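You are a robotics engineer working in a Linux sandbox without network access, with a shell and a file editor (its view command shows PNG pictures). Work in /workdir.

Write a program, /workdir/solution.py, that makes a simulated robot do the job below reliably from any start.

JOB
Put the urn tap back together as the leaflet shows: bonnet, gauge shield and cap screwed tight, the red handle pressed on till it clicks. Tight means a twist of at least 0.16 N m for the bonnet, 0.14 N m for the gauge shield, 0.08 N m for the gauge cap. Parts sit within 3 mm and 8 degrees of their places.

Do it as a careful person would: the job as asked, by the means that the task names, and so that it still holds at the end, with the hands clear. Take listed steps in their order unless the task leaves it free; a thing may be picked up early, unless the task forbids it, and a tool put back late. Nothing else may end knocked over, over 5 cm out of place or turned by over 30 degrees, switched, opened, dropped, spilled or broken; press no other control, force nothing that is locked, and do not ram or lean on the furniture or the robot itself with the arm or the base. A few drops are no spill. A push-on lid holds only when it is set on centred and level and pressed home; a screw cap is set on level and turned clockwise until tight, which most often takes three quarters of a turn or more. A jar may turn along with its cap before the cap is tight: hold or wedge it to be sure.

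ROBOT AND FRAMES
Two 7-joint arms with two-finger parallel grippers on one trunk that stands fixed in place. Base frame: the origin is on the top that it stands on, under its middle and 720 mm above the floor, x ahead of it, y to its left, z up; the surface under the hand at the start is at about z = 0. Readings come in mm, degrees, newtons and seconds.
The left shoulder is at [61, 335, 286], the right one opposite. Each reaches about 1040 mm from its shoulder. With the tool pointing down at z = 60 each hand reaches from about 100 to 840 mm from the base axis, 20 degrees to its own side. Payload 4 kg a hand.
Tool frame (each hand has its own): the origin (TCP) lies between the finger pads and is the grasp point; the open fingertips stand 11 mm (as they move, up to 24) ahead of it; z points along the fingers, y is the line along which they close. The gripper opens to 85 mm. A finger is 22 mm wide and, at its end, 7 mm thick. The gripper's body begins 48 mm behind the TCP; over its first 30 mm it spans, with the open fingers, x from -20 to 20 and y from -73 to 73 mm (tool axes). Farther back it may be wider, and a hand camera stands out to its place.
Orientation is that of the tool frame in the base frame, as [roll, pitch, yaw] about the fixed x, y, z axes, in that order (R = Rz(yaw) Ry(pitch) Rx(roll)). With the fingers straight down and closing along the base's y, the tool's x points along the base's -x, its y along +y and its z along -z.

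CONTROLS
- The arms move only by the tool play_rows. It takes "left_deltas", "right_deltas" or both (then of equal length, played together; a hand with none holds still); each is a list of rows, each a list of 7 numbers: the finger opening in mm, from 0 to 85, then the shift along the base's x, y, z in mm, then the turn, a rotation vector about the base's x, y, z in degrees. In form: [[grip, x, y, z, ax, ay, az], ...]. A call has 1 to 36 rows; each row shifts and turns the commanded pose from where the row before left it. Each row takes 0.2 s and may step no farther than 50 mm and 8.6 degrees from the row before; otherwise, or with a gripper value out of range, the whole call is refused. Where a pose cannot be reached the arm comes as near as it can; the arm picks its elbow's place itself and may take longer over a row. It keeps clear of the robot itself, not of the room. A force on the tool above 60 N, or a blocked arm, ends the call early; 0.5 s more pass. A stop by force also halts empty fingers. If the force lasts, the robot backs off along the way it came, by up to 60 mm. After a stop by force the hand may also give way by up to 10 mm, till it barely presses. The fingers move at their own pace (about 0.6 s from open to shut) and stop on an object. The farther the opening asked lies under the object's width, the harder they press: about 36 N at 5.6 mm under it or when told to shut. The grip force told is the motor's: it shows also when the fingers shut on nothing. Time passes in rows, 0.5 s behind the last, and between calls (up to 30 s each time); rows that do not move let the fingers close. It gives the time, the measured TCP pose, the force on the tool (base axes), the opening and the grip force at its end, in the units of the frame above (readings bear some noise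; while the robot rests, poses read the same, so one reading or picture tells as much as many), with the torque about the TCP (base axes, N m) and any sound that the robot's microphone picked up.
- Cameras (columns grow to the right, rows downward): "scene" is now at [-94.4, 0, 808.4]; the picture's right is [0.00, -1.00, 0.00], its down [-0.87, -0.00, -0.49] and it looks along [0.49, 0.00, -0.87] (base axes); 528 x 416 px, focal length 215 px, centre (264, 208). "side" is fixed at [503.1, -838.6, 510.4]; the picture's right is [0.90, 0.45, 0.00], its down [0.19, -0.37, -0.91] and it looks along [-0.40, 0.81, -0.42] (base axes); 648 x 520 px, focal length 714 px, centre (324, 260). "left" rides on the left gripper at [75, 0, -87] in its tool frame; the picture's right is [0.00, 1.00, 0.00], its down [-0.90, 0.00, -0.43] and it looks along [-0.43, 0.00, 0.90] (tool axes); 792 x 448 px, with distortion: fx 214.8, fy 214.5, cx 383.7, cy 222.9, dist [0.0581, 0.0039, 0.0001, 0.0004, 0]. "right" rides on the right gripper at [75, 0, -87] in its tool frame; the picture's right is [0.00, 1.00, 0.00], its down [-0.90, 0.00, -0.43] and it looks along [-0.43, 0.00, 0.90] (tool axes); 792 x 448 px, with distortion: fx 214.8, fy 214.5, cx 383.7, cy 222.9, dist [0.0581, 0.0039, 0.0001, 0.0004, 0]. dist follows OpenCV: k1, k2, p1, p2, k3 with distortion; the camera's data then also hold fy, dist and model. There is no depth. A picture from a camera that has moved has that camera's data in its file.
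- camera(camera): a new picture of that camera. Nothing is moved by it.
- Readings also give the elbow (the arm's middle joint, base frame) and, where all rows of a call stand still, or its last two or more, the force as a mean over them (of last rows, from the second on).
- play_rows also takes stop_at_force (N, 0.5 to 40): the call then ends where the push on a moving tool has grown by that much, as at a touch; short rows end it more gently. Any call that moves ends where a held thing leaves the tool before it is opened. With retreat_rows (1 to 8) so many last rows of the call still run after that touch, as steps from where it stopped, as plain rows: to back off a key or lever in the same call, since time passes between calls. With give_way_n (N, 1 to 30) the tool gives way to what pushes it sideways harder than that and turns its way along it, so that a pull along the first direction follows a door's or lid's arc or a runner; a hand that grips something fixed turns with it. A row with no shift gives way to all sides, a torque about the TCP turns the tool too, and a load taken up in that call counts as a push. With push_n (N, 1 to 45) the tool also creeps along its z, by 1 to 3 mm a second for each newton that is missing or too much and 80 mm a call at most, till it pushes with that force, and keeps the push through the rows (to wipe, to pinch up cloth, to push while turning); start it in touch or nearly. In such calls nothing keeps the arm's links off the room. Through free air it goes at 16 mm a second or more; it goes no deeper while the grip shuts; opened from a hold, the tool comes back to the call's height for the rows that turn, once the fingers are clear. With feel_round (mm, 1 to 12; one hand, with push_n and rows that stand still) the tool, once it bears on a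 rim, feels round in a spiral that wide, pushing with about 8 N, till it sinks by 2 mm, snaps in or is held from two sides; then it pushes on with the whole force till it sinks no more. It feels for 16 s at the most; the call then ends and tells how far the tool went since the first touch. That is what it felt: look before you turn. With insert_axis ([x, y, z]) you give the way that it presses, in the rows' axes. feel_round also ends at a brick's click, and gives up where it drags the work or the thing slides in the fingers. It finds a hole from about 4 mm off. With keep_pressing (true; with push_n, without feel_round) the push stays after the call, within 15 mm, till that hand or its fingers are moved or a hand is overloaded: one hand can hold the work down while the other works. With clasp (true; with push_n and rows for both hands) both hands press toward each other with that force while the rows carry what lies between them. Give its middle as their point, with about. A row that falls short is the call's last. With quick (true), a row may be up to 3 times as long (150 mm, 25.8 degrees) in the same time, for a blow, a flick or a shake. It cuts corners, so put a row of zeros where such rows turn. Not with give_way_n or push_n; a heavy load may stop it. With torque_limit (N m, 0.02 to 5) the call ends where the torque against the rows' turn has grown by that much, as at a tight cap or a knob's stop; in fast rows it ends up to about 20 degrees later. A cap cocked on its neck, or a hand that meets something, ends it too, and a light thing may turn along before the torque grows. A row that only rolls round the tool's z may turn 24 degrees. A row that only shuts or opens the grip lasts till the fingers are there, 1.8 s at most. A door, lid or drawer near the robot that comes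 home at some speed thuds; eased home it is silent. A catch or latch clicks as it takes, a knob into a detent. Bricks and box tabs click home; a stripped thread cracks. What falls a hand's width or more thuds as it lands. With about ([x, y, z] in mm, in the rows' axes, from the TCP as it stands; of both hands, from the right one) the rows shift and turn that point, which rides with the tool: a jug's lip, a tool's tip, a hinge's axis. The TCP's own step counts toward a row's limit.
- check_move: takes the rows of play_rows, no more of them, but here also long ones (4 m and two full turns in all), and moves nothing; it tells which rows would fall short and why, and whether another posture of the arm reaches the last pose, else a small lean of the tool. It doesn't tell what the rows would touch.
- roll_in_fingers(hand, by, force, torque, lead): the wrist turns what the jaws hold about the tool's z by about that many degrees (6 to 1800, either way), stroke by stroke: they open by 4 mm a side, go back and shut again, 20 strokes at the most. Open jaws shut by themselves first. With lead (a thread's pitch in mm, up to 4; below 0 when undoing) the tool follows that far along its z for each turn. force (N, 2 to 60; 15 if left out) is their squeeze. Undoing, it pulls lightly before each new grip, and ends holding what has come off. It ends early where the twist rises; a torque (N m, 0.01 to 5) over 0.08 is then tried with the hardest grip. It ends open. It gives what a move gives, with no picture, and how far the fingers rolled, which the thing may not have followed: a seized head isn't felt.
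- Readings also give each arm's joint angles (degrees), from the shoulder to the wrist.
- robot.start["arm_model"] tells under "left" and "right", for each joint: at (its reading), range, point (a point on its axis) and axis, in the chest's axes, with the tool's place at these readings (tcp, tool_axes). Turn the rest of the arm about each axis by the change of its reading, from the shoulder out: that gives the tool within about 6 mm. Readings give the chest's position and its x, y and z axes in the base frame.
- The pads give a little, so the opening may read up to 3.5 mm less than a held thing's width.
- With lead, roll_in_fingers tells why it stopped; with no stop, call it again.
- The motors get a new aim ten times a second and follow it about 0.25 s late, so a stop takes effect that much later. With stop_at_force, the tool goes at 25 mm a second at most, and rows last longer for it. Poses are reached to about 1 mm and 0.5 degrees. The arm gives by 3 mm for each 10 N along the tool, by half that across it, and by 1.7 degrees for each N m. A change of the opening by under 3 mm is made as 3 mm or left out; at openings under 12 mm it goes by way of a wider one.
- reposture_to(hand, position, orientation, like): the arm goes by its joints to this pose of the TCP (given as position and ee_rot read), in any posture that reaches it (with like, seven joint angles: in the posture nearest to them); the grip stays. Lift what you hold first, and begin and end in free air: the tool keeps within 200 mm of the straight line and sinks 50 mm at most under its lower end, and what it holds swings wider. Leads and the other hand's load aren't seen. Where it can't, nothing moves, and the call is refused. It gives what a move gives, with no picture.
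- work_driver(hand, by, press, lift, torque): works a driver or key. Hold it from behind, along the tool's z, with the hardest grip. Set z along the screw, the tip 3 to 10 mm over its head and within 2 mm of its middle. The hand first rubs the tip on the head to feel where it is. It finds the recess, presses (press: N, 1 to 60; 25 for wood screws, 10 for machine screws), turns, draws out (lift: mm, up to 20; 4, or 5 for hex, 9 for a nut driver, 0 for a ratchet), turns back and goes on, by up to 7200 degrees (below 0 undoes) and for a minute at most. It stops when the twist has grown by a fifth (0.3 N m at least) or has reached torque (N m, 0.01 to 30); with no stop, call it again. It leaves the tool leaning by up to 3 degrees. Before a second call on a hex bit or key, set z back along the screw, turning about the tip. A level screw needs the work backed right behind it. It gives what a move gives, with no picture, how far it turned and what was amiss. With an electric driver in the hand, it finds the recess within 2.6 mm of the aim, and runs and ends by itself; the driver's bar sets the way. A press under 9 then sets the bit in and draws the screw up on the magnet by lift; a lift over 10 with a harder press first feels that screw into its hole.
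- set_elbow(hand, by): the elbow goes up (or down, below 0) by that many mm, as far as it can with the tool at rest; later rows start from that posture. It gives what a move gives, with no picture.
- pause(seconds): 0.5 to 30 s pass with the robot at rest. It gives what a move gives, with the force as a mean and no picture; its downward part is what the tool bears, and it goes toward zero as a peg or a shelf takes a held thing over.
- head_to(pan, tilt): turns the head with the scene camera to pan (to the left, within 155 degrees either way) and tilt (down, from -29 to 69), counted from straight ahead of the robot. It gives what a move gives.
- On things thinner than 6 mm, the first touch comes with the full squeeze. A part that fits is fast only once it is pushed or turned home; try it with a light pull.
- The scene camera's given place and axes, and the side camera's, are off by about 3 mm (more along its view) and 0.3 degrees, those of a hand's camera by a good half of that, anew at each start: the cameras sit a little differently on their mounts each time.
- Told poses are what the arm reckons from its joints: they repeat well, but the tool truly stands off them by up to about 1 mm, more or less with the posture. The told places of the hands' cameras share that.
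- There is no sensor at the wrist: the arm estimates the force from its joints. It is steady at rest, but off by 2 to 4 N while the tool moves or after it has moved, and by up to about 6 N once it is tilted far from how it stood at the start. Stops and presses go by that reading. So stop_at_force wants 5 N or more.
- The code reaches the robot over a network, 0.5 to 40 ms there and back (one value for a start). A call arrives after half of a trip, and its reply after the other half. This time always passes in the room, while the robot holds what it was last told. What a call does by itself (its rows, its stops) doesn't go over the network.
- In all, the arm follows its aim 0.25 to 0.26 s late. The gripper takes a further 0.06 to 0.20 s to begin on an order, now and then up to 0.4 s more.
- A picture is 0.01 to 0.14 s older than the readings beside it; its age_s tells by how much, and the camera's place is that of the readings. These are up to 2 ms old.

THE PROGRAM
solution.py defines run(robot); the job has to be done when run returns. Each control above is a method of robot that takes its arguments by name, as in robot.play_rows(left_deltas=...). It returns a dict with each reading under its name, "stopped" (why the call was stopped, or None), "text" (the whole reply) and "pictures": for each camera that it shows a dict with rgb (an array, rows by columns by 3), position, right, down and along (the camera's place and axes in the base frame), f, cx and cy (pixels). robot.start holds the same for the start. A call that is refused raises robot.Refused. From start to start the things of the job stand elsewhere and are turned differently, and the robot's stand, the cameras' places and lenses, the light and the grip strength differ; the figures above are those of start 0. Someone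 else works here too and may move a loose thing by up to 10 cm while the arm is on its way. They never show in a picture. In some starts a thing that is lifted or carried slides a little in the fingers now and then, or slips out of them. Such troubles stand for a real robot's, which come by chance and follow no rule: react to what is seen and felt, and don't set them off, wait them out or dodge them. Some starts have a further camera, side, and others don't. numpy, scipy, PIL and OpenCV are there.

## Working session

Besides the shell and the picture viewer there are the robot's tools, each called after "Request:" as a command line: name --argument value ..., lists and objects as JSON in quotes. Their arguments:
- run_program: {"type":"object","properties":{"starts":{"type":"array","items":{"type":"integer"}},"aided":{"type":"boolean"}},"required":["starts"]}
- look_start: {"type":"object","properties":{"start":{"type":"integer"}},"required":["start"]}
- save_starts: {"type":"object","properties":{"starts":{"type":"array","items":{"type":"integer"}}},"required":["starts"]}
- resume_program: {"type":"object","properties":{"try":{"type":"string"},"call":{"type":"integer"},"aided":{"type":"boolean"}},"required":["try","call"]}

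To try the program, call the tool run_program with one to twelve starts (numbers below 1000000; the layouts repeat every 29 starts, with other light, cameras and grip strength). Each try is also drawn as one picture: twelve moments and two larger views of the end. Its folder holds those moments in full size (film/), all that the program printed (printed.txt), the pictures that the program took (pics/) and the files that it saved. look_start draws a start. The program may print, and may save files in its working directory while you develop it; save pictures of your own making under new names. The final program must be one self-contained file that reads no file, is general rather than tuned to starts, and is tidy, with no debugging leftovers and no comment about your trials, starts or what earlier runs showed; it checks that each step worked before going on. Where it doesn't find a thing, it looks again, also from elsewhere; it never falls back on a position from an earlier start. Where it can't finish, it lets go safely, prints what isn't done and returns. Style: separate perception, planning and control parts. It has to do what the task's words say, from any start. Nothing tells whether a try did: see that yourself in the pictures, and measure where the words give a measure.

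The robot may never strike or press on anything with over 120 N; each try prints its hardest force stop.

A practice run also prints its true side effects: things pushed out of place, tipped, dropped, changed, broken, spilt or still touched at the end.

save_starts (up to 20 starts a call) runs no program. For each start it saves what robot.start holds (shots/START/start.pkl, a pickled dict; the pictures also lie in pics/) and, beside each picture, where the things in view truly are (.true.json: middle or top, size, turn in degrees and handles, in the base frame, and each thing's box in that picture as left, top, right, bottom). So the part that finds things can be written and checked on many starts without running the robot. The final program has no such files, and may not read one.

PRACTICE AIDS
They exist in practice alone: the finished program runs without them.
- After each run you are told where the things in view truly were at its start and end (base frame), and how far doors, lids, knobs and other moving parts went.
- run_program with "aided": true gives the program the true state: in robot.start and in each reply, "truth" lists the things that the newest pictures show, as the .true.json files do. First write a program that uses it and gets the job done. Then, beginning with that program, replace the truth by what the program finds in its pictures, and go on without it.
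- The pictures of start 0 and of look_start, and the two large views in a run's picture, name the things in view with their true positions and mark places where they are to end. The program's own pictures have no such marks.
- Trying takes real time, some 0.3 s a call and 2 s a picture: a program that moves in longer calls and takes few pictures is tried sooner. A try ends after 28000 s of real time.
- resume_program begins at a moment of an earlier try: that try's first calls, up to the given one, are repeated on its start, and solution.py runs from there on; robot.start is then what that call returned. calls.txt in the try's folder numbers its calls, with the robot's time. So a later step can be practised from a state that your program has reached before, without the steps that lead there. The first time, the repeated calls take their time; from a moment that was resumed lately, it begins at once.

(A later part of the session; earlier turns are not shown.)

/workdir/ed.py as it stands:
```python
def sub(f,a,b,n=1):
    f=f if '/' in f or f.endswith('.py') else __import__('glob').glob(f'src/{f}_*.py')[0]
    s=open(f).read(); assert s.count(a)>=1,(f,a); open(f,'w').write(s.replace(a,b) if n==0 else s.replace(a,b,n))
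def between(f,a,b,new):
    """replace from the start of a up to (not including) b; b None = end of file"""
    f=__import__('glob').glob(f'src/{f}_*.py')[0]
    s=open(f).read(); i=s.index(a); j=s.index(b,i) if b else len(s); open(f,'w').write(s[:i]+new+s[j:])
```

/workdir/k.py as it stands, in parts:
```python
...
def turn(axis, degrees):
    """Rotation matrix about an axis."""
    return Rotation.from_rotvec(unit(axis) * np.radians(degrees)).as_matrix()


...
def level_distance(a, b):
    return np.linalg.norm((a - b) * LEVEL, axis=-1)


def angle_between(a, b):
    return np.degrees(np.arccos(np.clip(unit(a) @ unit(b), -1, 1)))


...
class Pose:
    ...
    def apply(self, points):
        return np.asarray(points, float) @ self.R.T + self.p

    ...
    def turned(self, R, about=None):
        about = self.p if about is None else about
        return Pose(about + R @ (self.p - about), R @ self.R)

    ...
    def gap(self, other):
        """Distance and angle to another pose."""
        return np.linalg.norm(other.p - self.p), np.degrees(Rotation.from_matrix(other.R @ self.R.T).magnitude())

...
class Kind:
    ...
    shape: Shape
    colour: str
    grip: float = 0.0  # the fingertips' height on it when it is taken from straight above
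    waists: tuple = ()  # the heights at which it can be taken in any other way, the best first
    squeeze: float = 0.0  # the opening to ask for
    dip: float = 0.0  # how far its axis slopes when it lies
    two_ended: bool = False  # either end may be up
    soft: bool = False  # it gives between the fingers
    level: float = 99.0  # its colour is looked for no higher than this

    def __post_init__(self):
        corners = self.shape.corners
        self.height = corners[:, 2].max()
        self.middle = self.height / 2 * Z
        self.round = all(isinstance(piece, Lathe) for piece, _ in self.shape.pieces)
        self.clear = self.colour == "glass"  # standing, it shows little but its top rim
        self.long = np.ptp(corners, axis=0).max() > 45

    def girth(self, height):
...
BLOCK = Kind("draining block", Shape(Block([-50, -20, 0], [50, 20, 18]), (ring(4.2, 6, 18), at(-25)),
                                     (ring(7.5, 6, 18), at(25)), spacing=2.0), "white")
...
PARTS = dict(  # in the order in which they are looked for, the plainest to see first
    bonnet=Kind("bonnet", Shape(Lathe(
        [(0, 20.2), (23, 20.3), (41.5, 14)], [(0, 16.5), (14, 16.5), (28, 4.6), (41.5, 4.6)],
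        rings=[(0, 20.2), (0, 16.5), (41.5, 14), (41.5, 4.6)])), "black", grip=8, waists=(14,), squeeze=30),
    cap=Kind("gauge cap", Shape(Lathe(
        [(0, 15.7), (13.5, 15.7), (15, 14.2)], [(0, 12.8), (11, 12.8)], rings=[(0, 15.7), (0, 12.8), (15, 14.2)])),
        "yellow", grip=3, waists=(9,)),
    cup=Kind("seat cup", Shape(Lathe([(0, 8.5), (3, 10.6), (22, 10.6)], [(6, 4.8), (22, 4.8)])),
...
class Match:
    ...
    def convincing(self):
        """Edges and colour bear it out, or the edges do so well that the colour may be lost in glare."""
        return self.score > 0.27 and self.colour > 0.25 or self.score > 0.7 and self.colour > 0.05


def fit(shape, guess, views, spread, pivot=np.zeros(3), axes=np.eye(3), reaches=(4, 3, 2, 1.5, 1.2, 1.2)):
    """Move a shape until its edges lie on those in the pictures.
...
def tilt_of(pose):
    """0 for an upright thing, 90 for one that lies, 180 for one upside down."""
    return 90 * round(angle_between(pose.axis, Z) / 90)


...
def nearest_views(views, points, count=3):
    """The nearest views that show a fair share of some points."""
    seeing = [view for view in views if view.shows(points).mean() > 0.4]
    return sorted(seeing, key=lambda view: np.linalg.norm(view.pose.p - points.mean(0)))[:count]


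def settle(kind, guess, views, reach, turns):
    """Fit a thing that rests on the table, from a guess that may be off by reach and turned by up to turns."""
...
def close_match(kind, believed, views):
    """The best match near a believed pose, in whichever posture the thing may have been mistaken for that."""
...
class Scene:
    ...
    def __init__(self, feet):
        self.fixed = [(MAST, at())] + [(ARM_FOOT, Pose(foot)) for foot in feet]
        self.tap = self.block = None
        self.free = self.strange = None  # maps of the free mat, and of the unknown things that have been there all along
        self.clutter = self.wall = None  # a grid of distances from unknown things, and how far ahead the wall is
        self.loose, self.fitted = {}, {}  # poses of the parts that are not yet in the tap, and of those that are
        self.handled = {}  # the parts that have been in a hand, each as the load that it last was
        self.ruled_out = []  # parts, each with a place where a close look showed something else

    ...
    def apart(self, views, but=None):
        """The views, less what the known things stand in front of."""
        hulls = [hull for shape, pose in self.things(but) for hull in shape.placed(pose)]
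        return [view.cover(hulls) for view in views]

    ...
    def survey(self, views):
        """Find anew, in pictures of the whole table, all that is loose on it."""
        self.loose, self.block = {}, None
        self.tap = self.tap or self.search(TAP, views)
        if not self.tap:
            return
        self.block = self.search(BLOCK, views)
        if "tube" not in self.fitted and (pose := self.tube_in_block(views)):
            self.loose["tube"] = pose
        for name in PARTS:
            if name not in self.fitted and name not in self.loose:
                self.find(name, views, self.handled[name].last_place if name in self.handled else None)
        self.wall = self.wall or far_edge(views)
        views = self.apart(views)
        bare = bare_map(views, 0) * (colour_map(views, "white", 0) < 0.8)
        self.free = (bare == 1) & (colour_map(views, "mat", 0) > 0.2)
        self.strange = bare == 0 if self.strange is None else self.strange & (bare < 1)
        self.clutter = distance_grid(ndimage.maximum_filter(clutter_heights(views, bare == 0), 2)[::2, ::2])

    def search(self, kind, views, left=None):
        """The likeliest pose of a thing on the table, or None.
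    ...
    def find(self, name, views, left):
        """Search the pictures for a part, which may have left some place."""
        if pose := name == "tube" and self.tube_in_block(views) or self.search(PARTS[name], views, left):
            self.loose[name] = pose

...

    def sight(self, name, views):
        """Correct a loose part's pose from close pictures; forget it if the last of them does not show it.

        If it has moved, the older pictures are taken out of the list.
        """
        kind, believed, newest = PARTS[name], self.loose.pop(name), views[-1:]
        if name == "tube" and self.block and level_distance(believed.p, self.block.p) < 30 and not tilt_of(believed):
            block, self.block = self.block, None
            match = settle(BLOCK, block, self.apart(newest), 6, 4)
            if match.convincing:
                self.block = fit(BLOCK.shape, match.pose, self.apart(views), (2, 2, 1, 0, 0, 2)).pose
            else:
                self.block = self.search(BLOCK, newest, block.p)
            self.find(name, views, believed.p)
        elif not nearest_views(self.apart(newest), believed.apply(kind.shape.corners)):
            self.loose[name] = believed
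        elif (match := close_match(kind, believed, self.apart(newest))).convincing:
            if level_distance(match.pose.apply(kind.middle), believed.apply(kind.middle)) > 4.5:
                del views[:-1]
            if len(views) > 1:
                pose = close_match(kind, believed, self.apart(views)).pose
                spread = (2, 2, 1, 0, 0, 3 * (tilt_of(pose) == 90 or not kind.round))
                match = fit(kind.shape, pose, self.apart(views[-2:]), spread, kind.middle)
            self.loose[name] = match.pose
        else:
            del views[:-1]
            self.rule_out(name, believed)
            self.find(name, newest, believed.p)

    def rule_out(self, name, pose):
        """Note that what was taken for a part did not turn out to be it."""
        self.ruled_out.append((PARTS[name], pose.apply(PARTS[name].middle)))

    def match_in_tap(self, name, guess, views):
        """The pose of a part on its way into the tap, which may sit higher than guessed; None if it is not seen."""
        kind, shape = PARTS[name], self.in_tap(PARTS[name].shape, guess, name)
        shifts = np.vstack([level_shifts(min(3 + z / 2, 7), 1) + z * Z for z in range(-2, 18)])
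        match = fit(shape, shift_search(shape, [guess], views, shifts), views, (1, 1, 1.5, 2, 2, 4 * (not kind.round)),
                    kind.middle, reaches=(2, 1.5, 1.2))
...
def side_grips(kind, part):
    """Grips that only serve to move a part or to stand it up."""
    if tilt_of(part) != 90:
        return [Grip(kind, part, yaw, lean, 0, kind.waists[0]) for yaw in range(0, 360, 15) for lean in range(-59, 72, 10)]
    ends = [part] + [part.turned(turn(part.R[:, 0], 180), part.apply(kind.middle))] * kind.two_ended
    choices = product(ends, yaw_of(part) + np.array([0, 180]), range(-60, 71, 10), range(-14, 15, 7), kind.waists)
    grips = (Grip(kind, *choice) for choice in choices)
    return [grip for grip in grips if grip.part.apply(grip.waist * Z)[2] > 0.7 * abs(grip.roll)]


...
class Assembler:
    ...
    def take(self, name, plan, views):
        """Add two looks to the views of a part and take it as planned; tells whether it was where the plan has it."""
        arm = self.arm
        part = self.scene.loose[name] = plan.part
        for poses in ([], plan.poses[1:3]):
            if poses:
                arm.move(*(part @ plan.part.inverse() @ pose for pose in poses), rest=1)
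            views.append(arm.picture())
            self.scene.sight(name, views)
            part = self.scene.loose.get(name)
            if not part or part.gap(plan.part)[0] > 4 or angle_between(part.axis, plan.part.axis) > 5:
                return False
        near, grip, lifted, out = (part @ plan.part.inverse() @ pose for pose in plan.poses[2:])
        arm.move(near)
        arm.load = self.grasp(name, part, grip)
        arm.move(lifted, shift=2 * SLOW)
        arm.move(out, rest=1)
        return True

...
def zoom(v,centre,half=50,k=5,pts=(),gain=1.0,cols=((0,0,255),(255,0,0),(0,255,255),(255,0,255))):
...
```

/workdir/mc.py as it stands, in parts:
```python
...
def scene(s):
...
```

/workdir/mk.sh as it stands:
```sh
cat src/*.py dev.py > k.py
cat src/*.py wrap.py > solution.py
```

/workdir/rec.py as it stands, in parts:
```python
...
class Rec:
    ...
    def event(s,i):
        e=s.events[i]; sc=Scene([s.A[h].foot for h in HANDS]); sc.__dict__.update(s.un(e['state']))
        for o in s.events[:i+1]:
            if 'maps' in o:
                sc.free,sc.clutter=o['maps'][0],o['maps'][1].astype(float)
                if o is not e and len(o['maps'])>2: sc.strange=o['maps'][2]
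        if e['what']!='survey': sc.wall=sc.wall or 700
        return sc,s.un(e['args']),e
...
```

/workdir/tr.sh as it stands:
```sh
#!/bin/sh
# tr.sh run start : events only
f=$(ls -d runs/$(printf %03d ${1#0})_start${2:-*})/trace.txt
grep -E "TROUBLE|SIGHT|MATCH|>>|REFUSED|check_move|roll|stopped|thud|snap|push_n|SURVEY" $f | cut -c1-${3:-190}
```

```bash
cd /workdir && cat > fix9.py <<'E'
from ed import *
sub('i','part.turned(turn(part.R[:, 0], 180), part.apply(kind.middle))','part.turned(turn(Z, 180), part.apply(kind.middle))')
sub('e','''        return self.score > 0.27 and self.colour > 0.25 or self.score > 0.7 and self.colour > 0.05''',
'''        return self.score > (0.27 if self.colour > 0.25 else 0.7 if self.colour > 0.05 else 0.8)''')
sub('c','''    level: float = 99.0  # its colour is looked for no higher than this
''','''    level: float = 99.0  # its colour is looked for no higher than this
    crisp: float = 0.0  # standing, it shows at least this share of its edges from close by
''')
sub('c','''"yellow", grip=3, waists=(9,))''','''"yellow", grip=3, waists=(9,), crisp=0.65)''')
sub('g','''        self.ruled_out = []''','''        self.seen_at = {}  # where each part was when a close look last showed it
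        self.ruled_out = []''')
sub('g','''self.handled[name].last_place if name in self.handled else None)''','''self.handled[name].last_place if name in self.handled else self.seen_at.get(name))''')
between('g','    def sight(self, name, views):','    def rule_out(','''    def sight(self, name, views):
        """Correct a loose part's pose from close pictures; tells whether the last of them bears it out.

        If the part has moved, the older pictures are taken out of the list.
        """
        kind, believed, newest = PARTS[name], self.loose.pop(name), views[-1:]
        if name == "tube" and self.block and level_distance(believed.p, self.block.p) < 30 and not tilt_of(believed):
            self.sight_block(views)
            self.find(name, views, believed.p)
            return name in self.loose
        if not nearest_views(self.apart(newest), believed.apply(kind.shape.corners)):
            self.loose[name] = believed
            return True
        match = close_match(kind, believed, self.apart(newest))
        if not match.convincing or tilt_of(match.pose) != 90 and match.score < kind.crisp:
            del views[:-1]
            self.rule_out(name, believed)
            self.find(name, newest, believed.p)
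            return False
        if level_distance(match.pose.apply(kind.middle), believed.apply(kind.middle)) > 4.5:
            del views[:-1]
        if len(views) > 1:
            pose = close_match(kind, believed, self.apart(views)).pose
            spread = (2, 2, 1, 0, 0, 3 * (tilt_of(pose) == 90 or not kind.round))
            match = fit(kind.shape, pose, self.apart(views[-2:]), spread, kind.middle)
        self.loose[name], self.seen_at[name] = match.pose, match.pose.p
        return True

    def sight_block(self, views):
        """Correct the draining block's pose from close pictures, or search the last of them for it."""
        believed, self.block = self.block, None
        match = settle(BLOCK, believed, self.apart(views[-1:]), 6, 4)
        if match.convincing:
            self.block = fit(BLOCK.shape, match.pose, self.apart(views), (2, 2, 1, 0, 0, 2)).pose
        else:
            self.block = self.search(BLOCK, views[-1:], believed.p)

''')
sub('p','''            self.scene.sight(name, views)
            part = self.scene.loose.get(name)
            if not part or part.gap(plan.part)[0] > 4 or angle_between(part.axis, plan.part.axis) > 5:
                return False
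''','''            if not self.scene.sight(name, views):
                return False
            part = self.scene.loose[name]
            distance, angle = part.gap(plan.part)
            if distance > 4 or angle > 12 or angle_between(part.axis, plan.part.axis) > 5:
                return False
''')
E
cat ed.py; python fix9.py; sh mk.sh; cat runs/050_start8/printed.txt;  sh tr.sh 50 8 170 | grep -v check_move | awk '/SETUP DONE|=== cup/{f=1} f' | awk '/=== stem/{f=1} /=== bonnet/{f=0} f' | head -130
```

```text
def sub(f,a,b,n=1):
    f=f if '/' in f or f.endswith('.py') else __import__('glob').glob(f'src/{f}_*.py')[0]
    s=open(f).read(); assert s.count(a)>=1,(f,a); open(f,'w').write(s.replace(a,b) if n==0 else s.replace(a,b,n))
def between(f,a,b,new):
    """replace from the start of a up to (not including) b; b None = end of file"""
    f=__import__('glob').glob(f'src/{f}_*.py')[0]
    s=open(f).read(); i=s.index(a); j=s.index(b,i) if b else len(s); open(f,'w').write(s[:i]+new+s[j:])
setup stem no hand can get at it
setup done 165 bonnet 90 cap 180 cup 90 handle 99 seal 0 stem 97 shield 93 spring 90 tube 0
valve stem: there is no place to put it down
valve spring: it does not go in
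valve spring: it does not go in
valve spring: a pose is out of reach
valve spring: it could not be got into a good grip
calls 1210 t 2032.2 cpu 206
241  407.4 >> assemble =================== stem
254  441.2 >> take right cost 11.2 lean 20
255  441.2 E21 SIGHT 0.1s stem [ 43.9 215.4   6.7] tilt 97 yaw -131 TRUE [44.0, 216.0, 7.0] tilt 97 (n255)
266  474.8 >> take right cost 11.4 lean 20
267  474.8 E22 SIGHT 0.3s stem [ 43.9 215.3   6.5] tilt 97 yaw -131 TRUE [44.0, 216.0, 7.0] tilt 97 (n267)
269  476.8 E23 SIGHT 0.3s stem [ 43.9 215.2   6.8] tilt 97 yaw -131 TRUE [44.0, 216.0, 7.0] tilt 97 (n269)
275  485.8 >> set_down 
276  485.8 E24 SIGHT_LOAD 0.2s stem slid False 0.69 0.71 held [28.   0.  29.8] ax [-55.9   0.  -12.8] | [ 33.5 204.4  53.5] tilt 97 yaw -131 TRUE [34.0, 204.0, 54.0] tilt
281  490.4 E25 SIGHT_LOAD 0.2s stem slid False 0.68 0.67 held [28.   0.  29.8] ax [-55.9   0.  -12.8] | [169.4 159.6  41.5] tilt 97 yaw -161 TRUE [170.0, 160.0, 42.0] til
288  503.8 >> take right cost 6.5 lean 40
289  503.8 E26 SIGHT 0.1s stem [171.3 161.    6.7] tilt 97 yaw -161 TRUE [170.0, 160.0, 7.0] tilt 97 (n289)
291  505.7 E27 SIGHT 0.3s stem [170.9 161.    6.9] tilt 97 yaw -161 TRUE [170.0, 160.0, 7.0] tilt 97 (n291)
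297  514.5 >> set_down 
298  514.5 E28 SIGHT_LOAD 0.2s stem slid False 0.75 0.76 held [-23.1  -0.   42.8] ax [ 47.8  -0.  -31.5] | [143.2 151.5  45.2] tilt 97 yaw -161 TRUE [143.0, 151.0, 45.0] 
298  514.5 !! TROUBLE in set_down there is no place to put it down
298  514.5 !! TROUBLE in assemble there is no place to put it down
298  514.5 >> recover 
299  535.8 >> set_down 
300  535.8 E29 SIGHT_LOAD 0.2s stem slid False 0.69 0.68 held [-23.1  -0.   42.8] ax [ 47.8  -0.  -31.5] | [116.2 142.9  80.4] tilt 97 yaw -161 TRUE [116.0, 142.0, 80.0] 
304  546.5 E30 SIGHT_LOAD 0.2s stem slid False 0.84 0.84 held [-23.1  -0.   42.8] ax [ 47.8  -0.  -31.5] | [169.7 220.3  60.6] tilt 0 yaw 109 TRUE [169.0, 220.0, 61.0] ti
308  552.1 >> assemble =================== stem
311  557.2 >> take right cost 1.4 lean 0
312  557.2 E31 SIGHT 0.0s stem [169.  220.3  26.3] tilt 0 yaw 109 TRUE [169.0, 221.0, 26.0] tilt 0 (n312)
314  559.2 E32 SIGHT 0.1s stem [169.  220.2  26.5] tilt 0 yaw 109 TRUE [169.0, 221.0, 26.0] tilt 0 (n314)
324  573.0 >> lower 
325  573.0 E33 SIGHT_LOAD 0.2s stem slid False 0.54 0.57 held [ 0.   0.  54.3] ax [ -0.   -0.  -57.3] | [226.9  30.9 134.2] tilt 0 yaw 93 TRUE [227.0, 31.0, 134.0] tilt 0
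327  575.1 E34 SIGHT_LOAD 0.2s stem slid False 0.59 0.40 held [ 0.   0.  54.3] ax [ -0.   -0.  -57.3] | [265.1  95.3 134.4] tilt 0 yaw 93 TRUE [265.0, 96.0, 134.0] tilt 0
327  575.1 E35 SIGHT_TARGET 0.2s meets [265.1  95.5  79.4] rests [265.1  95.5  65.9] tap [265.6  94.4  -0.2]
357  599.2 r play (7, array([ 0. ,  0. , -6.5])) {'stop_at_force': 6.0} -> [265.6  95.8 133.8] F [ 0.8 -0.6  0.1] w 7.9 32.5 q [28, 51, -66, 94, 50, 69, -46] stopped in r
358  599.2 E36 SIGHT_LOAD 0.2s stem slid False 0.61 0.45 held [ 0.   0.  54.3] ax [ -0.   -0.  -57.3] | [265.5  95.9 105.7] tilt 0 yaw 93 TRUE [266.0, 96.0, 106.0] tilt 0
362  603.3 >> lower 
363  603.3 E37 SIGHT_LOAD 0.2s stem slid False 0.54 0.55 held [ 0.   0.  54.3] ax [ -0.   -0.  -57.3] | [227.   29.3 134. ] tilt 0 yaw 93 TRUE [227.0, 30.0, 134.0] tilt 0
365  605.5 E38 SIGHT_LOAD 0.2s stem slid False 0.54 0.27 held [ 0.   0.  54.3] ax [ -0.   -0.  -57.3] | [264.9  93.6 133.6] tilt 0 yaw 93 TRUE [265.0, 94.0, 134.0] tilt 0
365  605.5 E39 SIGHT_TARGET 0.2s meets [266.   94.3  79.8] rests [266.   94.3  66.3] tap [265.4  94.4   0.1]
376  615.2 E40 SIGHT_LOAD 0.2s stem slid False 0.60 0.60 held [ 0.   0.  54.3] ax [ -0.   -0.  -57.3] | [265.9  94.8  92.6] tilt 0 yaw 93 TRUE [266.0, 95.0, 93.0] tilt 0 
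378  617.8 >> inspect 
384  621.9 MATCH score 0.69 col 0.66 off [0.2 0.2 0.9] | [266.2  94.5  92.8] tilt 1 yaw -91 TRUE [266.0, 95.0, 92.0] tilt 0 (n384)
384  621.9 E41 SIGHT_FITTED 0.2s stem True | [265.5  94.4  91.9] tilt 0 yaw -91 TRUE [266.0, 95.0, 92.0] tilt 0 (n384)
384  621.9 >> assemble =================== spring
393  651.1 >> take left cost 0.4 lean 0
394  651.1 E42 SIGHT 0.1s spring [200.1 -93.7   8. ] tilt 0 yaw -0 TRUE [199.0, -93.0, 8.0] tilt 90 (n394)
396  653.2 E43 SIGHT 0.4s spring [197.3 -93.4   8.2] tilt 0 yaw -0 TRUE [199.0, -93.0, 8.0] tilt 90 (n396)
406  667.5 >> lower 
407  667.5 E44 SIGHT_LOAD 0.1s spring slid False 0.30 0.31 held [-0.2  0.  28.2] ax [ -0.3  -0.  -57.3] | [212.7 148.  154. ] tilt 0 yaw 29 TRUE [212.0, 148.0, 153.0] til
409  669.7 E45 SIGHT_LOAD 0.1s spring slid False 0.30 0.31 held [-0.2  0.  28.2] ax [ -0.3  -0.  -57.3] | [266.   94.3 154.4] tilt 0 yaw 29 TRUE [266.0, 95.0, 154.0] tilt
409  669.7 E46 SIGHT_TARGET 0.2s meets [265.4  95.5 118.6] rests [265.4  95.5  85.6] tap [265.2  94.9   0.6]
418  678.2 l play (7, array([ 0. ,  0. , -6.5])) {'stop_at_force': 6.0} -> [265.7  95.  146.4] F [0.5 0.6 2.3] w 21.1 33.0 q [34, 16, -18, 123, 8, 42, -11] stopped in row
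419  678.2 E47 SIGHT_LOAD 0.1s spring slid False 0.30 0.35 held [-0.2  0.  28.2] ax [ -0.3  -0.  -57.3] | [265.4  95.4 126.2] tilt 0 yaw 29 TRUE [265.0, 96.0, 125.0] tilt
422  681.4 >> lower 
423  681.4 E48 SIGHT_LOAD 0.1s spring slid False 0.25 0.34 held [-0.2  0.  28.2] ax [ -0.3  -0.  -57.3] | [212.1 149.2 153.4] tilt 0 yaw 30 TRUE [212.0, 150.0, 152.0] til
425  683.4 E49 SIGHT_LOAD 0.1s spring slid False 0.28 0.29 held [-0.2  0.  28.2] ax [ -0.3  -0.  -57.3] | [264.5  95.4 153.8] tilt 0 yaw 30 TRUE [264.0, 96.0, 153.0] tilt
425  683.4 E50 SIGHT_TARGET 0.2s meets [265.3  95.8 118.6] rests [265.3  95.8  85.6] tap [265.3  94.8   0.6]
434  692.0 l play (7, array([ 0. ,  0. , -6.5])) {'stop_at_force': 6.0} -> [265.9  95.4 146. ] F [-0.1  1.1  2.7] w 20.8 32.8 q [33, 16, -18, 124, 8, 42, -11] stopped in 
435  692.0 E51 SIGHT_LOAD 0.1s spring slid False 0.29 0.35 held [-0.2  0.  28.2] ax [ -0.3  -0.  -57.3] | [265.7  95.6 125.8] tilt 0 yaw 30 TRUE [265.0, 96.0, 125.0] tilt
438  695.2 >> lower 
439  695.2 E52 SIGHT_LOAD 0.1s spring slid False 0.34 0.35 held [-0.2  0.  28.2] ax [ -0.3  -0.  -57.3] | [212.9 149.  154.4] tilt 0 yaw 30 TRUE [212.0, 149.0, 153.0] til
441  697.2 E53 SIGHT_LOAD 0.1s spring slid False 0.35 0.35 held [-0.2  0.  28.2] ax [ -0.3  -0.  -57.3] | [265.6  95.5 153.9] tilt 0 yaw 30 TRUE [265.0, 96.0, 153.0] tilt
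441  697.2 E54 SIGHT_TARGET 0.2s meets [265.4  95.6 118.4] rests [265.4  95.6  85.4] tap [265.2  94.8   0.5]
457  711.0 l play (7, array([ 0. ,  0. , -6.5])) {'stop_at_force': 6.0} -> [266.2  94.5 145.8] F [ 0.8 -0.1  2.5] w 20.8 33.1 q [33, 16, -19, 124, 8, 42, -12] stopped in 
458  711.0 E55 SIGHT_LOAD 0.1s spring slid False 0.37 0.37 held [-0.2  0.  28.2] ax [ -0.3  -0.  -57.3] | [266.   94.7 125.6] tilt 0 yaw 30 TRUE [266.0, 95.0, 125.0] tilt
459  712.6 !! TROUBLE in assemble it does not go in
459  712.6 >> recover 
460  713.3 >> set_down 
461  713.3 E56 SIGHT_LOAD 0.1s spring slid False 0.33 0.35 held [-0.2  0.  28.2] ax [ -0.3  -0.  -57.3] | [265.4  95.  154.3] tilt 0 yaw 30 TRUE [265.0, 95.0, 154.0] tilt
465  719.6 E57 SIGHT_LOAD 0.1s spring slid False 0.37 0.37 held [-0.2  0.  28.2] ax [ -0.3  -0.  -57.3] | [410.1 340.8  42.6] tilt 0 yaw 59 TRUE [409.0, 341.0, 42.0] tilt
469  725.1 >> assemble =================== spring
473  729.0 >> take left cost 0.7 lean 0
474  729.0 E58 SIGHT 0.1s spring [412.8 341.7   8. ] tilt 0 yaw 60 TRUE [409.0, 340.0, 7.0] tilt 90 (n474)
476  731.3 E59 SIGHT 0.4s spring [409.6 341.5   7.6] tilt 0 yaw 60 TRUE [409.0, 340.0, 7.0] tilt 90 (n476)
486  746.5 >> lower 
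487  746.5 E60 SIGHT_LOAD 0.1s spring slid False 0.52 0.51 held [ 0.4  0.  28. ] ax [  0.    0.  -57.3] | [212.7 149.4 154.6] tilt 0 yaw -1 TRUE [213.0, 149.0, 155.0] til
489  748.5 E61 SIGHT_LOAD 0.1s spring slid False 0.47 0.46 held [ 0.4  0.  28. ] ax [  0.    0.  -57.3] | [265.3  95.3 154.3] tilt 0 yaw -1 TRUE [265.0, 95.0, 154.0] tilt
489  748.5 E62 SIGHT_TARGET 0.2s meets [265.2  95.4 118.7] rests [265.2  95.4  85.7] tap [265.2  94.8   0.7]
498  757.4 l play (7, array([ 0. ,  0. , -6.5])) {'stop_at_force': 6.0} -> [265.7  95.5 144.8] F [0.3 0.3 2.7] w 14.5 22.3 q [35, 16, -16, 124, 6, 41, -10] stopped in row
499  757.4 E63 SIGHT_LOAD 0.1s spring slid False 0.45 0.44 held [ 0.4  0.  28. ] ax [  0.    0.  -57.3] | [265.9  95.2 124.8] tilt 0 yaw -1 TRUE [266.0, 95.0, 125.0] tilt
502  760.6 >> lower 
503  760.6 E64 SIGHT_LOAD 0.1s spring slid False 0.52 0.51 held [ 0.4  0.  28. ] ax [  0.    0.  -57.3] | [212.  148.9 153.7] tilt 0 yaw -0 TRUE [212.0, 149.0, 154.0] til
505  762.6 E65 SIGHT_LOAD 0.1s spring slid False 0.48 0.48 held [ 0.4  0.  28. ] ax [  0.    0.  -57.3] | [265.2  95.2 154.5] tilt 0 yaw -0 TRUE [265.0, 95.0, 155.0] tilt
505  762.6 E66 SIGHT_TARGET 0.2s meets [265.2  95.5 118.6] rests [265.2  95.5  85.6] tap [265.3  95.    0.6]
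529  782.3 l play (11, array([  0. ,   0. , -30.6])) {'stop_at_force': 6.0} -> [264.   96.  144.6] F [0.9 0.3 3.1] w 14.5 22.8 q [35, 16, -17, 124, 7, 41, -11] stopped in
530  782.3 E67 SIGHT_LOAD 0.1s spring slid False 0.49 0.53 held [ 0.4  0.  28. ] ax [  0.    0.  -57.3] | [264.4  95.8 124.6] tilt 0 yaw -0 TRUE [265.0, 96.0, 125.0] tilt
533  785.6 >> lower 
534  785.6 E68 SIGHT_LOAD 0.1s spring slid False 0.46 0.46 held [ 0.4  0.  28. ] ax [  0.    0.  -57.3] | [213.  149.2 153.7] tilt 0 yaw -0 TRUE [213.0, 149.0, 154.0] til
536  787.7 E69 SIGHT_LOAD 0.1s spring slid False 0.46 0.44 held [ 0.4  0.  28. ] ax [  0.    0.  -57.3] | [265.1  95.3 153.8] tilt 0 yaw -0 TRUE [265.0, 95.0, 154.0] tilt
536  787.7 E70 SIGHT_TARGET 0.2s meets [265.1  95.2 118.3] rests [265.1  95.2  85.3] tap [265.   94.8   0.3]
545  796.4 l play (7, array([ 0. ,  0. , -6.5])) {'stop_at_force': 6.0} -> [264.6  94.3 144.8] F [0.4 0.  2.6] w 14.5 21.7 q [34, 16, -17, 124, 7, 41, -11] stopped in row
546  796.4 E71 SIGHT_LOAD 0.1s spring slid False 0.45 0.47 held [ 0.4  0.  28. ] ax [  0.    0.  -57.3] | [264.8  94.  124.8] tilt 0 yaw -0 TRUE [265.0, 94.0, 125.0] tilt
547  798.0 !! TROUBLE in assemble it does not go in
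547  798.0 >> recover 
548  798.7 >> set_down 
549  798.7 E72 SIGHT_LOAD 0.1s spring slid False 0.49 0.55 held [ 0.4  0.  28. ] ax [  0.    0.  -57.3] | [264.6  94.5 153.8] tilt 0 yaw -0 TRUE [265.0, 94.0, 154.0] tilt
553  804.0 E73 SIGHT_LOAD 0.1s spring slid False 0.58 0.49 held [ 0.4  0.  28. ] ax [  0.    0.  -57.3] | [169.7  10.2  42.4] tilt 0 yaw -0 TRUE [170.0, 10.0, 43.0] tilt 
557  809.6 >> assemble =================== spring
561  813.8 >> take left cost 0.8 lean 0
562  813.8 E74 SIGHT 0.1s spring [170.7  11.6   7. ] tilt 90 yaw -46 TRUE [170.0, 10.0, 7.0] tilt 90 (n562)
566  818.9 >> take left cost 8.5 lean 0
567  818.9 E75 SIGHT 0.4s spring [169.3  11.9   7.8] tilt 0 yaw 134 TRUE [170.0, 10.0, 7.0] tilt 90 (n567)
570  822.2 >> take left cost 0.7 lean 0
571  822.2 E76 SIGHT 0.4s spring [168.6  12.5   8.1] tilt 0 yaw 134 TRUE [170.0, 10.0, 7.0] tilt 90 (n571)
573  824.6 E77 SIGHT 0.5s spring [170.   10.7   6.1] tilt 90 yaw 135 TRUE [170.0, 10.0, 7.0] tilt 90 (n573)
575  828.5 >> take left cost 8.5 lean 0
576  828.5 E78 SIGHT 0.5s spring [168.9   9.9   7.1] tilt 90 yaw 135 TRUE [170.0, 10.0, 7.0] tilt 90 (n576)
578  830.9 E79 SIGHT 0.5s spring [170.1  11.1   6.8] tilt 90 yaw 133 TRUE [170.0, 10.0, 7.0] tilt 90 (n578)
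584  839.8 >> set_down 
585  839.8 E80 SIGHT_LOAD 0.1s spring slid False 0.46 0.49 held [11.1 -0.  19.8] ax [-57.3  -0.   -0. ] | [170.6  11.1  55.8] tilt 90 yaw 133 TRUE [171.0, 10.0, 57.0] til
589  844.5 E81 SIGHT_LOAD 0.1s spring slid False 0.58 0.60 held [11.1 -0.  19.8] ax [-57.3  -0.   -0. ] | [169.4 -49.7  41.2] tilt 90 yaw 43 TRUE [169.0, -51.0, 42.0] til
597  856.6 >> take left cost 6.6 lean 50
598  856.6 E82 SIGHT 0.2s spring [168.8 -49.9   7. ] tilt 90 yaw -138 TRUE [169.0, -50.0, 7.0] tilt 90 (n598)
599  857.7 !! TROUBLE in take a pose is out of reach
599  857.7 !! TROUBLE in assemble a pose is out of reach
599  857.7 >> recover 
601  859.5 >> assemble =================== spring
604  864.1 >> take left cost 6.3 lean 50
605  864.1 E83 SIGHT 0.2s spring [171.  -48.2   7.1] tilt 90 yaw -140 TRUE [169.0, -50.0, 7.0] tilt 90 (n605)
607  866.0 E84 SIGHT 0.2s spring [175.6 -45.7   7. ] tilt 90 yaw -129 TRUE [169.0, -50.0, 7.0] tilt 90 (n607)
611  871.8 >> take left cost 7.9 lean 41
612  871.8 E85 SIGHT 0.2s spring [169.9 -49.7   7.1] tilt 90 yaw -130 TRUE [169.0, -50.0, 7.0] tilt 90 (n612)
614  874.8 >> take left cost 7.7 lean 41
615  874.8 E86 SIGHT 0.4s spring [170.9 -48.4   7. ] tilt 90 yaw -146 TRUE [169.0, -50.0, 7.0] tilt 90 (n615)
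619  880.1 >> take left cost 6.1 lean 50
620  880.1 E87 SIGHT 0.5s spring [169.4 -49.8   7.5] tilt 90 yaw -145 TRUE [169.0, -50.0, 7.0] tilt 90 (n620)
622  882.4 E88 SIGHT 0.2s spring [176.5 -45.8   7.2] tilt 90 yaw -136 TRUE [169.0, -50.0, 7.0] tilt 90 (n622)
625  886.7 >> take left cost 6.7 lean 50
626  886.7 E89 SIGHT 0.4s spring [172.4 -46.9   7.1] tilt 90 yaw -140 TRUE [169.0, -50.0, 7.0] tilt 90 (n626)
628  888.9 E90 SIGHT 0.5s spring [171.8 -46.8   6.8] tilt 90 yaw -139 TRUE [169.0, -50.0, 7.0] tilt 90 (n628)
631  893.6 >> take left cost 6.2 lean 50
632  893.6 E91 SIGHT 0.6s spring [172.8 -47.5   7. ] tilt 90 yaw -131 TRUE [169.0, -50.0, 7.0] tilt 90 (n632)
636  899.0 >> take left cost 7.6 lean 41
637  899.0 E92 SIGHT 0.6s spring [173.2 -46.6   6.6] tilt 90 yaw -134 TRUE [169.0, -50.0, 7.0] tilt 90 (n637)
639  901.4 E93 SIGHT 0.2s spring [169.4 -49.7   7. ] tilt 90 yaw -135 TRUE [169.0, -50.0, 7.0] tilt 90 (n639)
```

```bash
cd /workdir && cat src/b_shapes.py src/d_view.py; cat > t102.py <<'E'
from rec import *
R=Rec(50,8)
ims=[]
for i in (42,43,58,59,74,75,77,79,82,84,86,88,89,93):
    sc,args,e=R.event(i); name,views=args
    k=PARTS[name]; t=e['truth'][k.label]; print(i,t['centre'],t['yaw'],t['size'])
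    ims.append(zoom(views[-1],t['centre'],24,6))
cv2.imwrite('v/spr8.png',np.vstack([np.hstack(ims[:7]),np.hstack(ims[7:])]))
E
python t102.py
```

```text
# ======================================================================================
# Shapes
# ======================================================================================


def line_samples(a, b, spacing):
    """Points along a straight edge, with their tangents."""
    a, b = np.asarray(a, float), np.asarray(b, float)
    n = max(int(np.linalg.norm(b - a) / spacing), 1)
    return a + (np.arange(n)[:, None] + 0.5) / n * (b - a), np.tile(unit(b - a), (n, 1))


def ring_samples(radius, height, spacing):
    """Points round a circle about z, with their tangents."""
    a = np.linspace(0, 2 * np.pi, max(int(2 * np.pi * radius / spacing), 12), endpoint=False)
    return (np.column_stack([radius * np.cos(a), radius * np.sin(a), np.full(len(a), height)]),
            np.column_stack([-np.sin(a), np.cos(a), 0 * a]))


def joined(samples):
    return tuple(np.concatenate(column) for column in zip(*samples))


def box_distance(beyond):
    """Distance from a box, given how far points lie beyond it in each direction; below 0 inside."""
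    return np.linalg.norm(np.maximum(beyond, 0), axis=-1) + np.minimum(beyond.max(-1), 0)


class Lathe:
    """A body turned about z. Outline and bore are lists of (height, radius), from below."""

    def __init__(self, outline, bore=(), rings=None, sides=True):
        self.outline = np.array(outline, float)
        self.bore = np.array(bore, float).reshape(-1, 2)
        ends = self.outline[[0, -1], 0]
        self.rings = rings or list(outline) + [(h, r) for h, r in bore if h in ends]
        self.sides = sides

    def radius(self, height):
        return np.interp(height, *self.outline.T, left=-1, right=-1)

    def inside(self, points):
        r, h = np.hypot(points[..., 0], points[..., 1]), points[..., 2]
        solid = r < self.radius(h)
        return solid & (r > np.interp(h, *self.bore.T, left=-1, right=-1)) if len(self.bore) else solid

    def distance(self, points):
        """From points to the cylinder that encloses it."""
        h = points[..., 2]
        return box_distance(np.stack([np.hypot(points[..., 0], points[..., 1]) - self.outline[:, 1].max(),
                                      np.maximum(self.outline[0, 0] - h, h - self.outline[-1, 0])], -1))

    def edges(self, eye, spacing):
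        """The sharp rings, and the lines where the side turns away from an eye."""
        samples = [ring_samples(r, h, spacing) for h, r in self.rings]
        for (h0, r0), (h1, r1) in zip(self.outline, self.outline[1:]):
            if self.sides and h1 - h0 > spacing:
                cosine = (r0 + (r1 - r0) / (h1 - h0) * (eye[2] - h0)) / max(np.hypot(*eye[:2]), 1e-6)
                for side in (-1, 1) if abs(cosine) < 1 else ():
                    out = heading(bearing(eye) + side * np.degrees(np.arccos(cosine)))
                    samples.append(line_samples(r0 * out + h0 * Z, r1 * out + h1 * Z, spacing))
        return joined(samples)

    def hulls(self):
        """Convex pieces, each as its corner points."""
        around = np.array([heading(a) for a in range(0, 360, 20)])
        return [np.vstack([r0 * around + h0 * Z, r1 * around + h1 * Z])
                for (h0, r0), (h1, r1) in zip(self.outline, self.outline[1:]) if h1 > h0]


class Block:
    """A box from corner low to corner high; its width along x may flare toward the top."""

    def __init__(self, low, high, flare=0.0):
        self.low, self.high, self.flare = np.array(low, float), np.array(high, float), flare
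        self.corners = np.array([[x + side * flare * top, y, z] for side, x in ((-1, low[0]), (1, high[0]))
                                 for y in (low[1], high[1]) for top, z in enumerate((low[2], high[2]))], float)

    def inside(self, points):
        more = self.flare * (points[..., 2:] - self.low[2]) / (self.high[2] - self.low[2]) * X
        return ((points > self.low - more) & (points < self.high + more)).all(-1)

    def distance(self, points):
        return box_distance(np.maximum(self.corners.min(0) - points, points - self.corners.max(0)))

    def skin(self, spacing):
        """Points that cover its faces."""
        grid = np.stack(np.meshgrid(*[np.linspace(a, b, int(np.ceil((b - a) / spacing)) + 1)
                                      for a, b in zip(self.low, self.high)]), -1).reshape(-1, 3)
        return grid[((grid == self.low) | (grid == self.high)).any(1)]

    def edges(self, eye, spacing):
        return joined(line_samples(self.corners[i], self.corners[i | bit], spacing)
                      for i in range(8) for bit in (1, 2, 4) if not i & bit)

    def hulls(self):
        return [self.corners]


class Shape:
    """A thing made of pieces, each with its pose. Plain pieces hide edges but show none."""

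    def __init__(self, *pieces, plain=(), spacing=1.2):
        def posed(group):
            return [piece if isinstance(piece, tuple) else (piece, at()) for piece in group]
        self.drawn, self.spacing, self.filters = posed(pieces), spacing, []
        self.pieces = self.drawn + posed(plain)
        self.hulls = [pose.apply(hull) for piece, pose in self.pieces for hull in piece.hulls()]
        self.corners = np.vstack(self.hulls)

    def inside(self, points):
        return np.any([piece.inside(pose.local(points)) for piece, pose in self.pieces], axis=0)

    def distance(self, points):
        return np.min([piece.distance(pose.local(points)) for piece, pose in self.pieces], axis=0)

    def placed(self, pose):
        """Its convex pieces when it has this pose."""
        return [pose.apply(hull) for hull in self.hulls]

    def hides(self, points, eye):
        """Whether the thing stands between points and an eye."""
        steps = np.concatenate([np.arange(0.7, 12, 1.2), np.arange(12, 130, 2.5)])
        return self.inside(points[:, None] + unit(eye - points)[:, None] * steps[:, None]).any(1)

    def only(self, wanted):
        """The same shape, showing only the edge points for which wanted(points, eye) holds."""
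        shape = copy(self)
        shape.filters = self.filters + [wanted]
        return shape

    def finer(self):
        """The same shape with twice as many edge points, for a close look."""
        shape = copy(self)
        shape.spacing = self.spacing / 2
        return shape

    def behind(self, other, pose):
        """The same shape, less the edges that another one hides, whose pose is given in this one's frame."""
        return self.only(lambda points, eye: ~other.hides(pose.local(points), pose.local(eye)))

    def edges(self, eye):
        """Points and tangents of the edges that an eye sees."""
        samples = []
        for piece, pose in self.drawn:
            points, tangents = piece.edges(pose.local(eye), self.spacing)
            samples.append((pose.apply(points), tangents @ pose.R.T))
        points, tangents = joined(samples)
        for wanted in self.filters + [lambda points, eye: ~self.hides(points, eye)]:
            kept = wanted(points, eye)
            points, tangents = points[kept], tangents[kept]
        return points, tangents


# ======================================================================================
# Perception
# ======================================================================================


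class View:
    """A picture with the pinhole camera that took it."""

    def __init__(self, picture, pose=None):
        self.rgb = np.asarray(picture["rgb"], np.uint8)
        self.pose = pose or self.told_pose(picture)
        self.focal = np.array([picture["f"], picture.get("fy", picture["f"])], float)
        self.centre = np.array([picture["cx"], picture["cy"]], float) - 0.5
        self.dist = np.array(picture.get("dist", np.zeros(5)), float)
        self.cache = {}
        self.covered = np.zeros(self.rgb.shape[:2], np.uint8)

    @staticmethod
    def told_pose(picture):
        axes = np.column_stack([picture["right"], picture["down"], picture["along"]])
        return Pose(np.array(picture["position"], float), Rotation.from_matrix(axes).as_matrix())

    def project(self, points):
        """Pixels of points; those behind the camera or far off its axis land outside the picture."""
        c = self.pose.local(points)
        x, y = np.moveaxis(np.clip(c[..., :2] / np.maximum(c[..., 2:], 1e-3), -4, 4), -1, 0)
        k1, k2, p1, p2, k3 = self.dist
        r2 = x * x + y * y
        grow = 1 + r2 * (k1 + r2 * (k2 + r2 * k3))
        bent = np.stack([x * grow + 2 * p1 * x * y + p2 * (r2 + 2 * x * x),
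                         y * grow + 2 * p2 * x * y + p1 * (r2 + 2 * y * y)], -1)
        return np.where(c[..., 2:] > 1, bent * self.focal + self.centre, -1e3)

    def rays(self, pixels):
        matrix = np.array([[self.focal[0], 0, self.centre[0]], [0, self.focal[1], self.centre[1]], [0, 0, 1]])
        flat = cv2.undistortPointsIter(np.asarray(pixels, float).reshape(-1, 1, 2), matrix, self.dist, None, None,
                                       (cv2.TERM_CRITERIA_COUNT, 30, 0))[:, 0]
        return unit(np.column_stack([flat, np.ones(len(flat))]) @ self.pose.R.T)

    def on_level(self, pixels, z):
        """Where the rays of pixels meet the level z."""
        rays = self.rays(pixels)
        return self.pose.p + rays * (z - self.pose.p[2]) / np.minimum(rays[:, 2:], -1e-3)

    def sees(self, pixels, border=3):
        return ((pixels > border) & (pixels < np.array(self.rgb.shape[1::-1]) - 1 - border)).all(-1)

    def draw(self, mask, hulls):
        """Fill the outlines of convex pieces into a mask."""
        for hull in hulls:
            pixels = self.project(hull)
            pixels = pixels[pixels[:, 0] > -999]
            if len(pixels) > 2:
                cv2.fillConvexPoly(mask, cv2.convexHull(np.round(pixels * 8).astype(np.int32)), 1, shift=3)
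        return mask

    def cover(self, hulls):
        """The same view, less what these convex pieces stand in front of."""
        view = copy(self)
        view.covered = self.covered | cv2.dilate(self.draw(np.zeros_like(self.covered), hulls), np.ones((5, 5)))
        return view

    def seen_from(self, frame):
        """The same view, with the camera's pose given in another frame."""
        view = copy(self)
        view.pose = frame.inverse() @ self.pose
        return view

    def open_at(self, pixels):
        """Whether pixels are in the picture and not covered."""
        inside = self.sees(pixels)
        column, row = np.moveaxis(np.round(pixels * inside[..., None]).astype(int), -1, 0)
        return inside & (self.covered[row, column] == 0)

    def shows(self, points):
        return self.open_at(self.project(points))

    def normals(self, points, tangents):
        """Pixels of edge points, and the edges' normals in the picture."""
        pixels = self.project(points)
        along = unit(self.project(points + 0.2 * tangents) - pixels)
        return pixels, along[:, ::-1] * [1, -1]

    def steepness(self, pixels, normals):
        """How fast the colour changes across edges at pixels (any shape that ends in points by 2)."""
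        if "slopes" not in self.cache:
            smooth = cv2.GaussianBlur(self.rgb.astype(np.float32), (0, 0), 0.6)
            self.cache["slopes"] = [np.int16(4 * cv2.Scharr(smooth, cv2.CV_32F, *order)) for order in ((1, 0), (0, 1))]
        grid = pixels.reshape(-1, len(normals), 2).astype(np.float32)
        dx, dy = (cv2.remap(slope, grid, None, cv2.INTER_CUBIC) / 128 for slope in self.cache["slopes"])
        across = np.linalg.norm(dx * normals[:, :1] + dy * normals[:, 1:], axis=-1)
        along = np.linalg.norm(dx * normals[:, 1:] - dy * normals[:, :1], axis=-1)
        return np.maximum(across - 0.5 * along, 0).reshape(pixels.shape[:-1])

    def nearest_edges(self, pixels, normals, reach):
        """How far along its normal the picture's edge lies from each pixel, and how clear it is (0 to 1)."""
        steps = np.arange(-reach - 0.25, reach + 0.3, 0.25)
        steep = self.steepness(pixels + steps[:, None, None] * normals, normals)
        before, here, after = steep[:-2], steep[1:-1], steep[2:]
        peaks = np.where((here >= before) & (here > after), here, 0)
        best = (np.sqrt(peaks) * np.exp(-0.5 * (steps[1:-1, None] / reach) ** 2)).argmax(0), np.arange(len(pixels))
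        bend = np.maximum(2 * here[best] - before[best] - after[best], 1e-6)
        offsets = steps[1:-1][best[0]] + 0.125 * np.clip((after[best] - before[best]) / bend, -1, 1)
        return offsets, np.clip((peaks[best] - 3) / 12, 0, 1)
42 [199.0, -93.0, 8.0] -129.0 [15.0, 15.0, 16.0]
43 [199.0, -93.0, 8.0] -129.0 [15.0, 15.0, 16.0]
58 [409.0, 340.0, 7.0] -74.0 [15.0, 15.0, 16.0]
59 [409.0, 340.0, 7.0] -74.0 [15.0, 15.0, 16.0]
74 [170.0, 10.0, 7.0] -136.0 [15.0, 15.0, 16.0]
75 [170.0, 10.0, 7.0] -136.0 [15.0, 15.0, 16.0]
77 [170.0, 10.0, 7.0] -136.0 [15.0, 15.0, 16.0]
79 [170.0, 10.0, 7.0] -136.0 [15.0, 15.0, 16.0]
82 [169.0, -50.0, 7.0] 133.0 [15.0, 15.0, 16.0]
84 [169.0, -50.0, 7.0] 133.0 [15.0, 15.0, 16.0]
86 [169.0, -50.0, 7.0] 133.0 [15.0, 15.0, 16.0]
88 [169.0, -50.0, 7.0] 133.0 [15.0, 15.0, 16.0]
89 [169.0, -50.0, 7.0] 133.0 [15.0, 15.0, 16.0]
93 [169.0, -50.0, 7.0] 133.0 [15.0, 15.0, 16.0]
```

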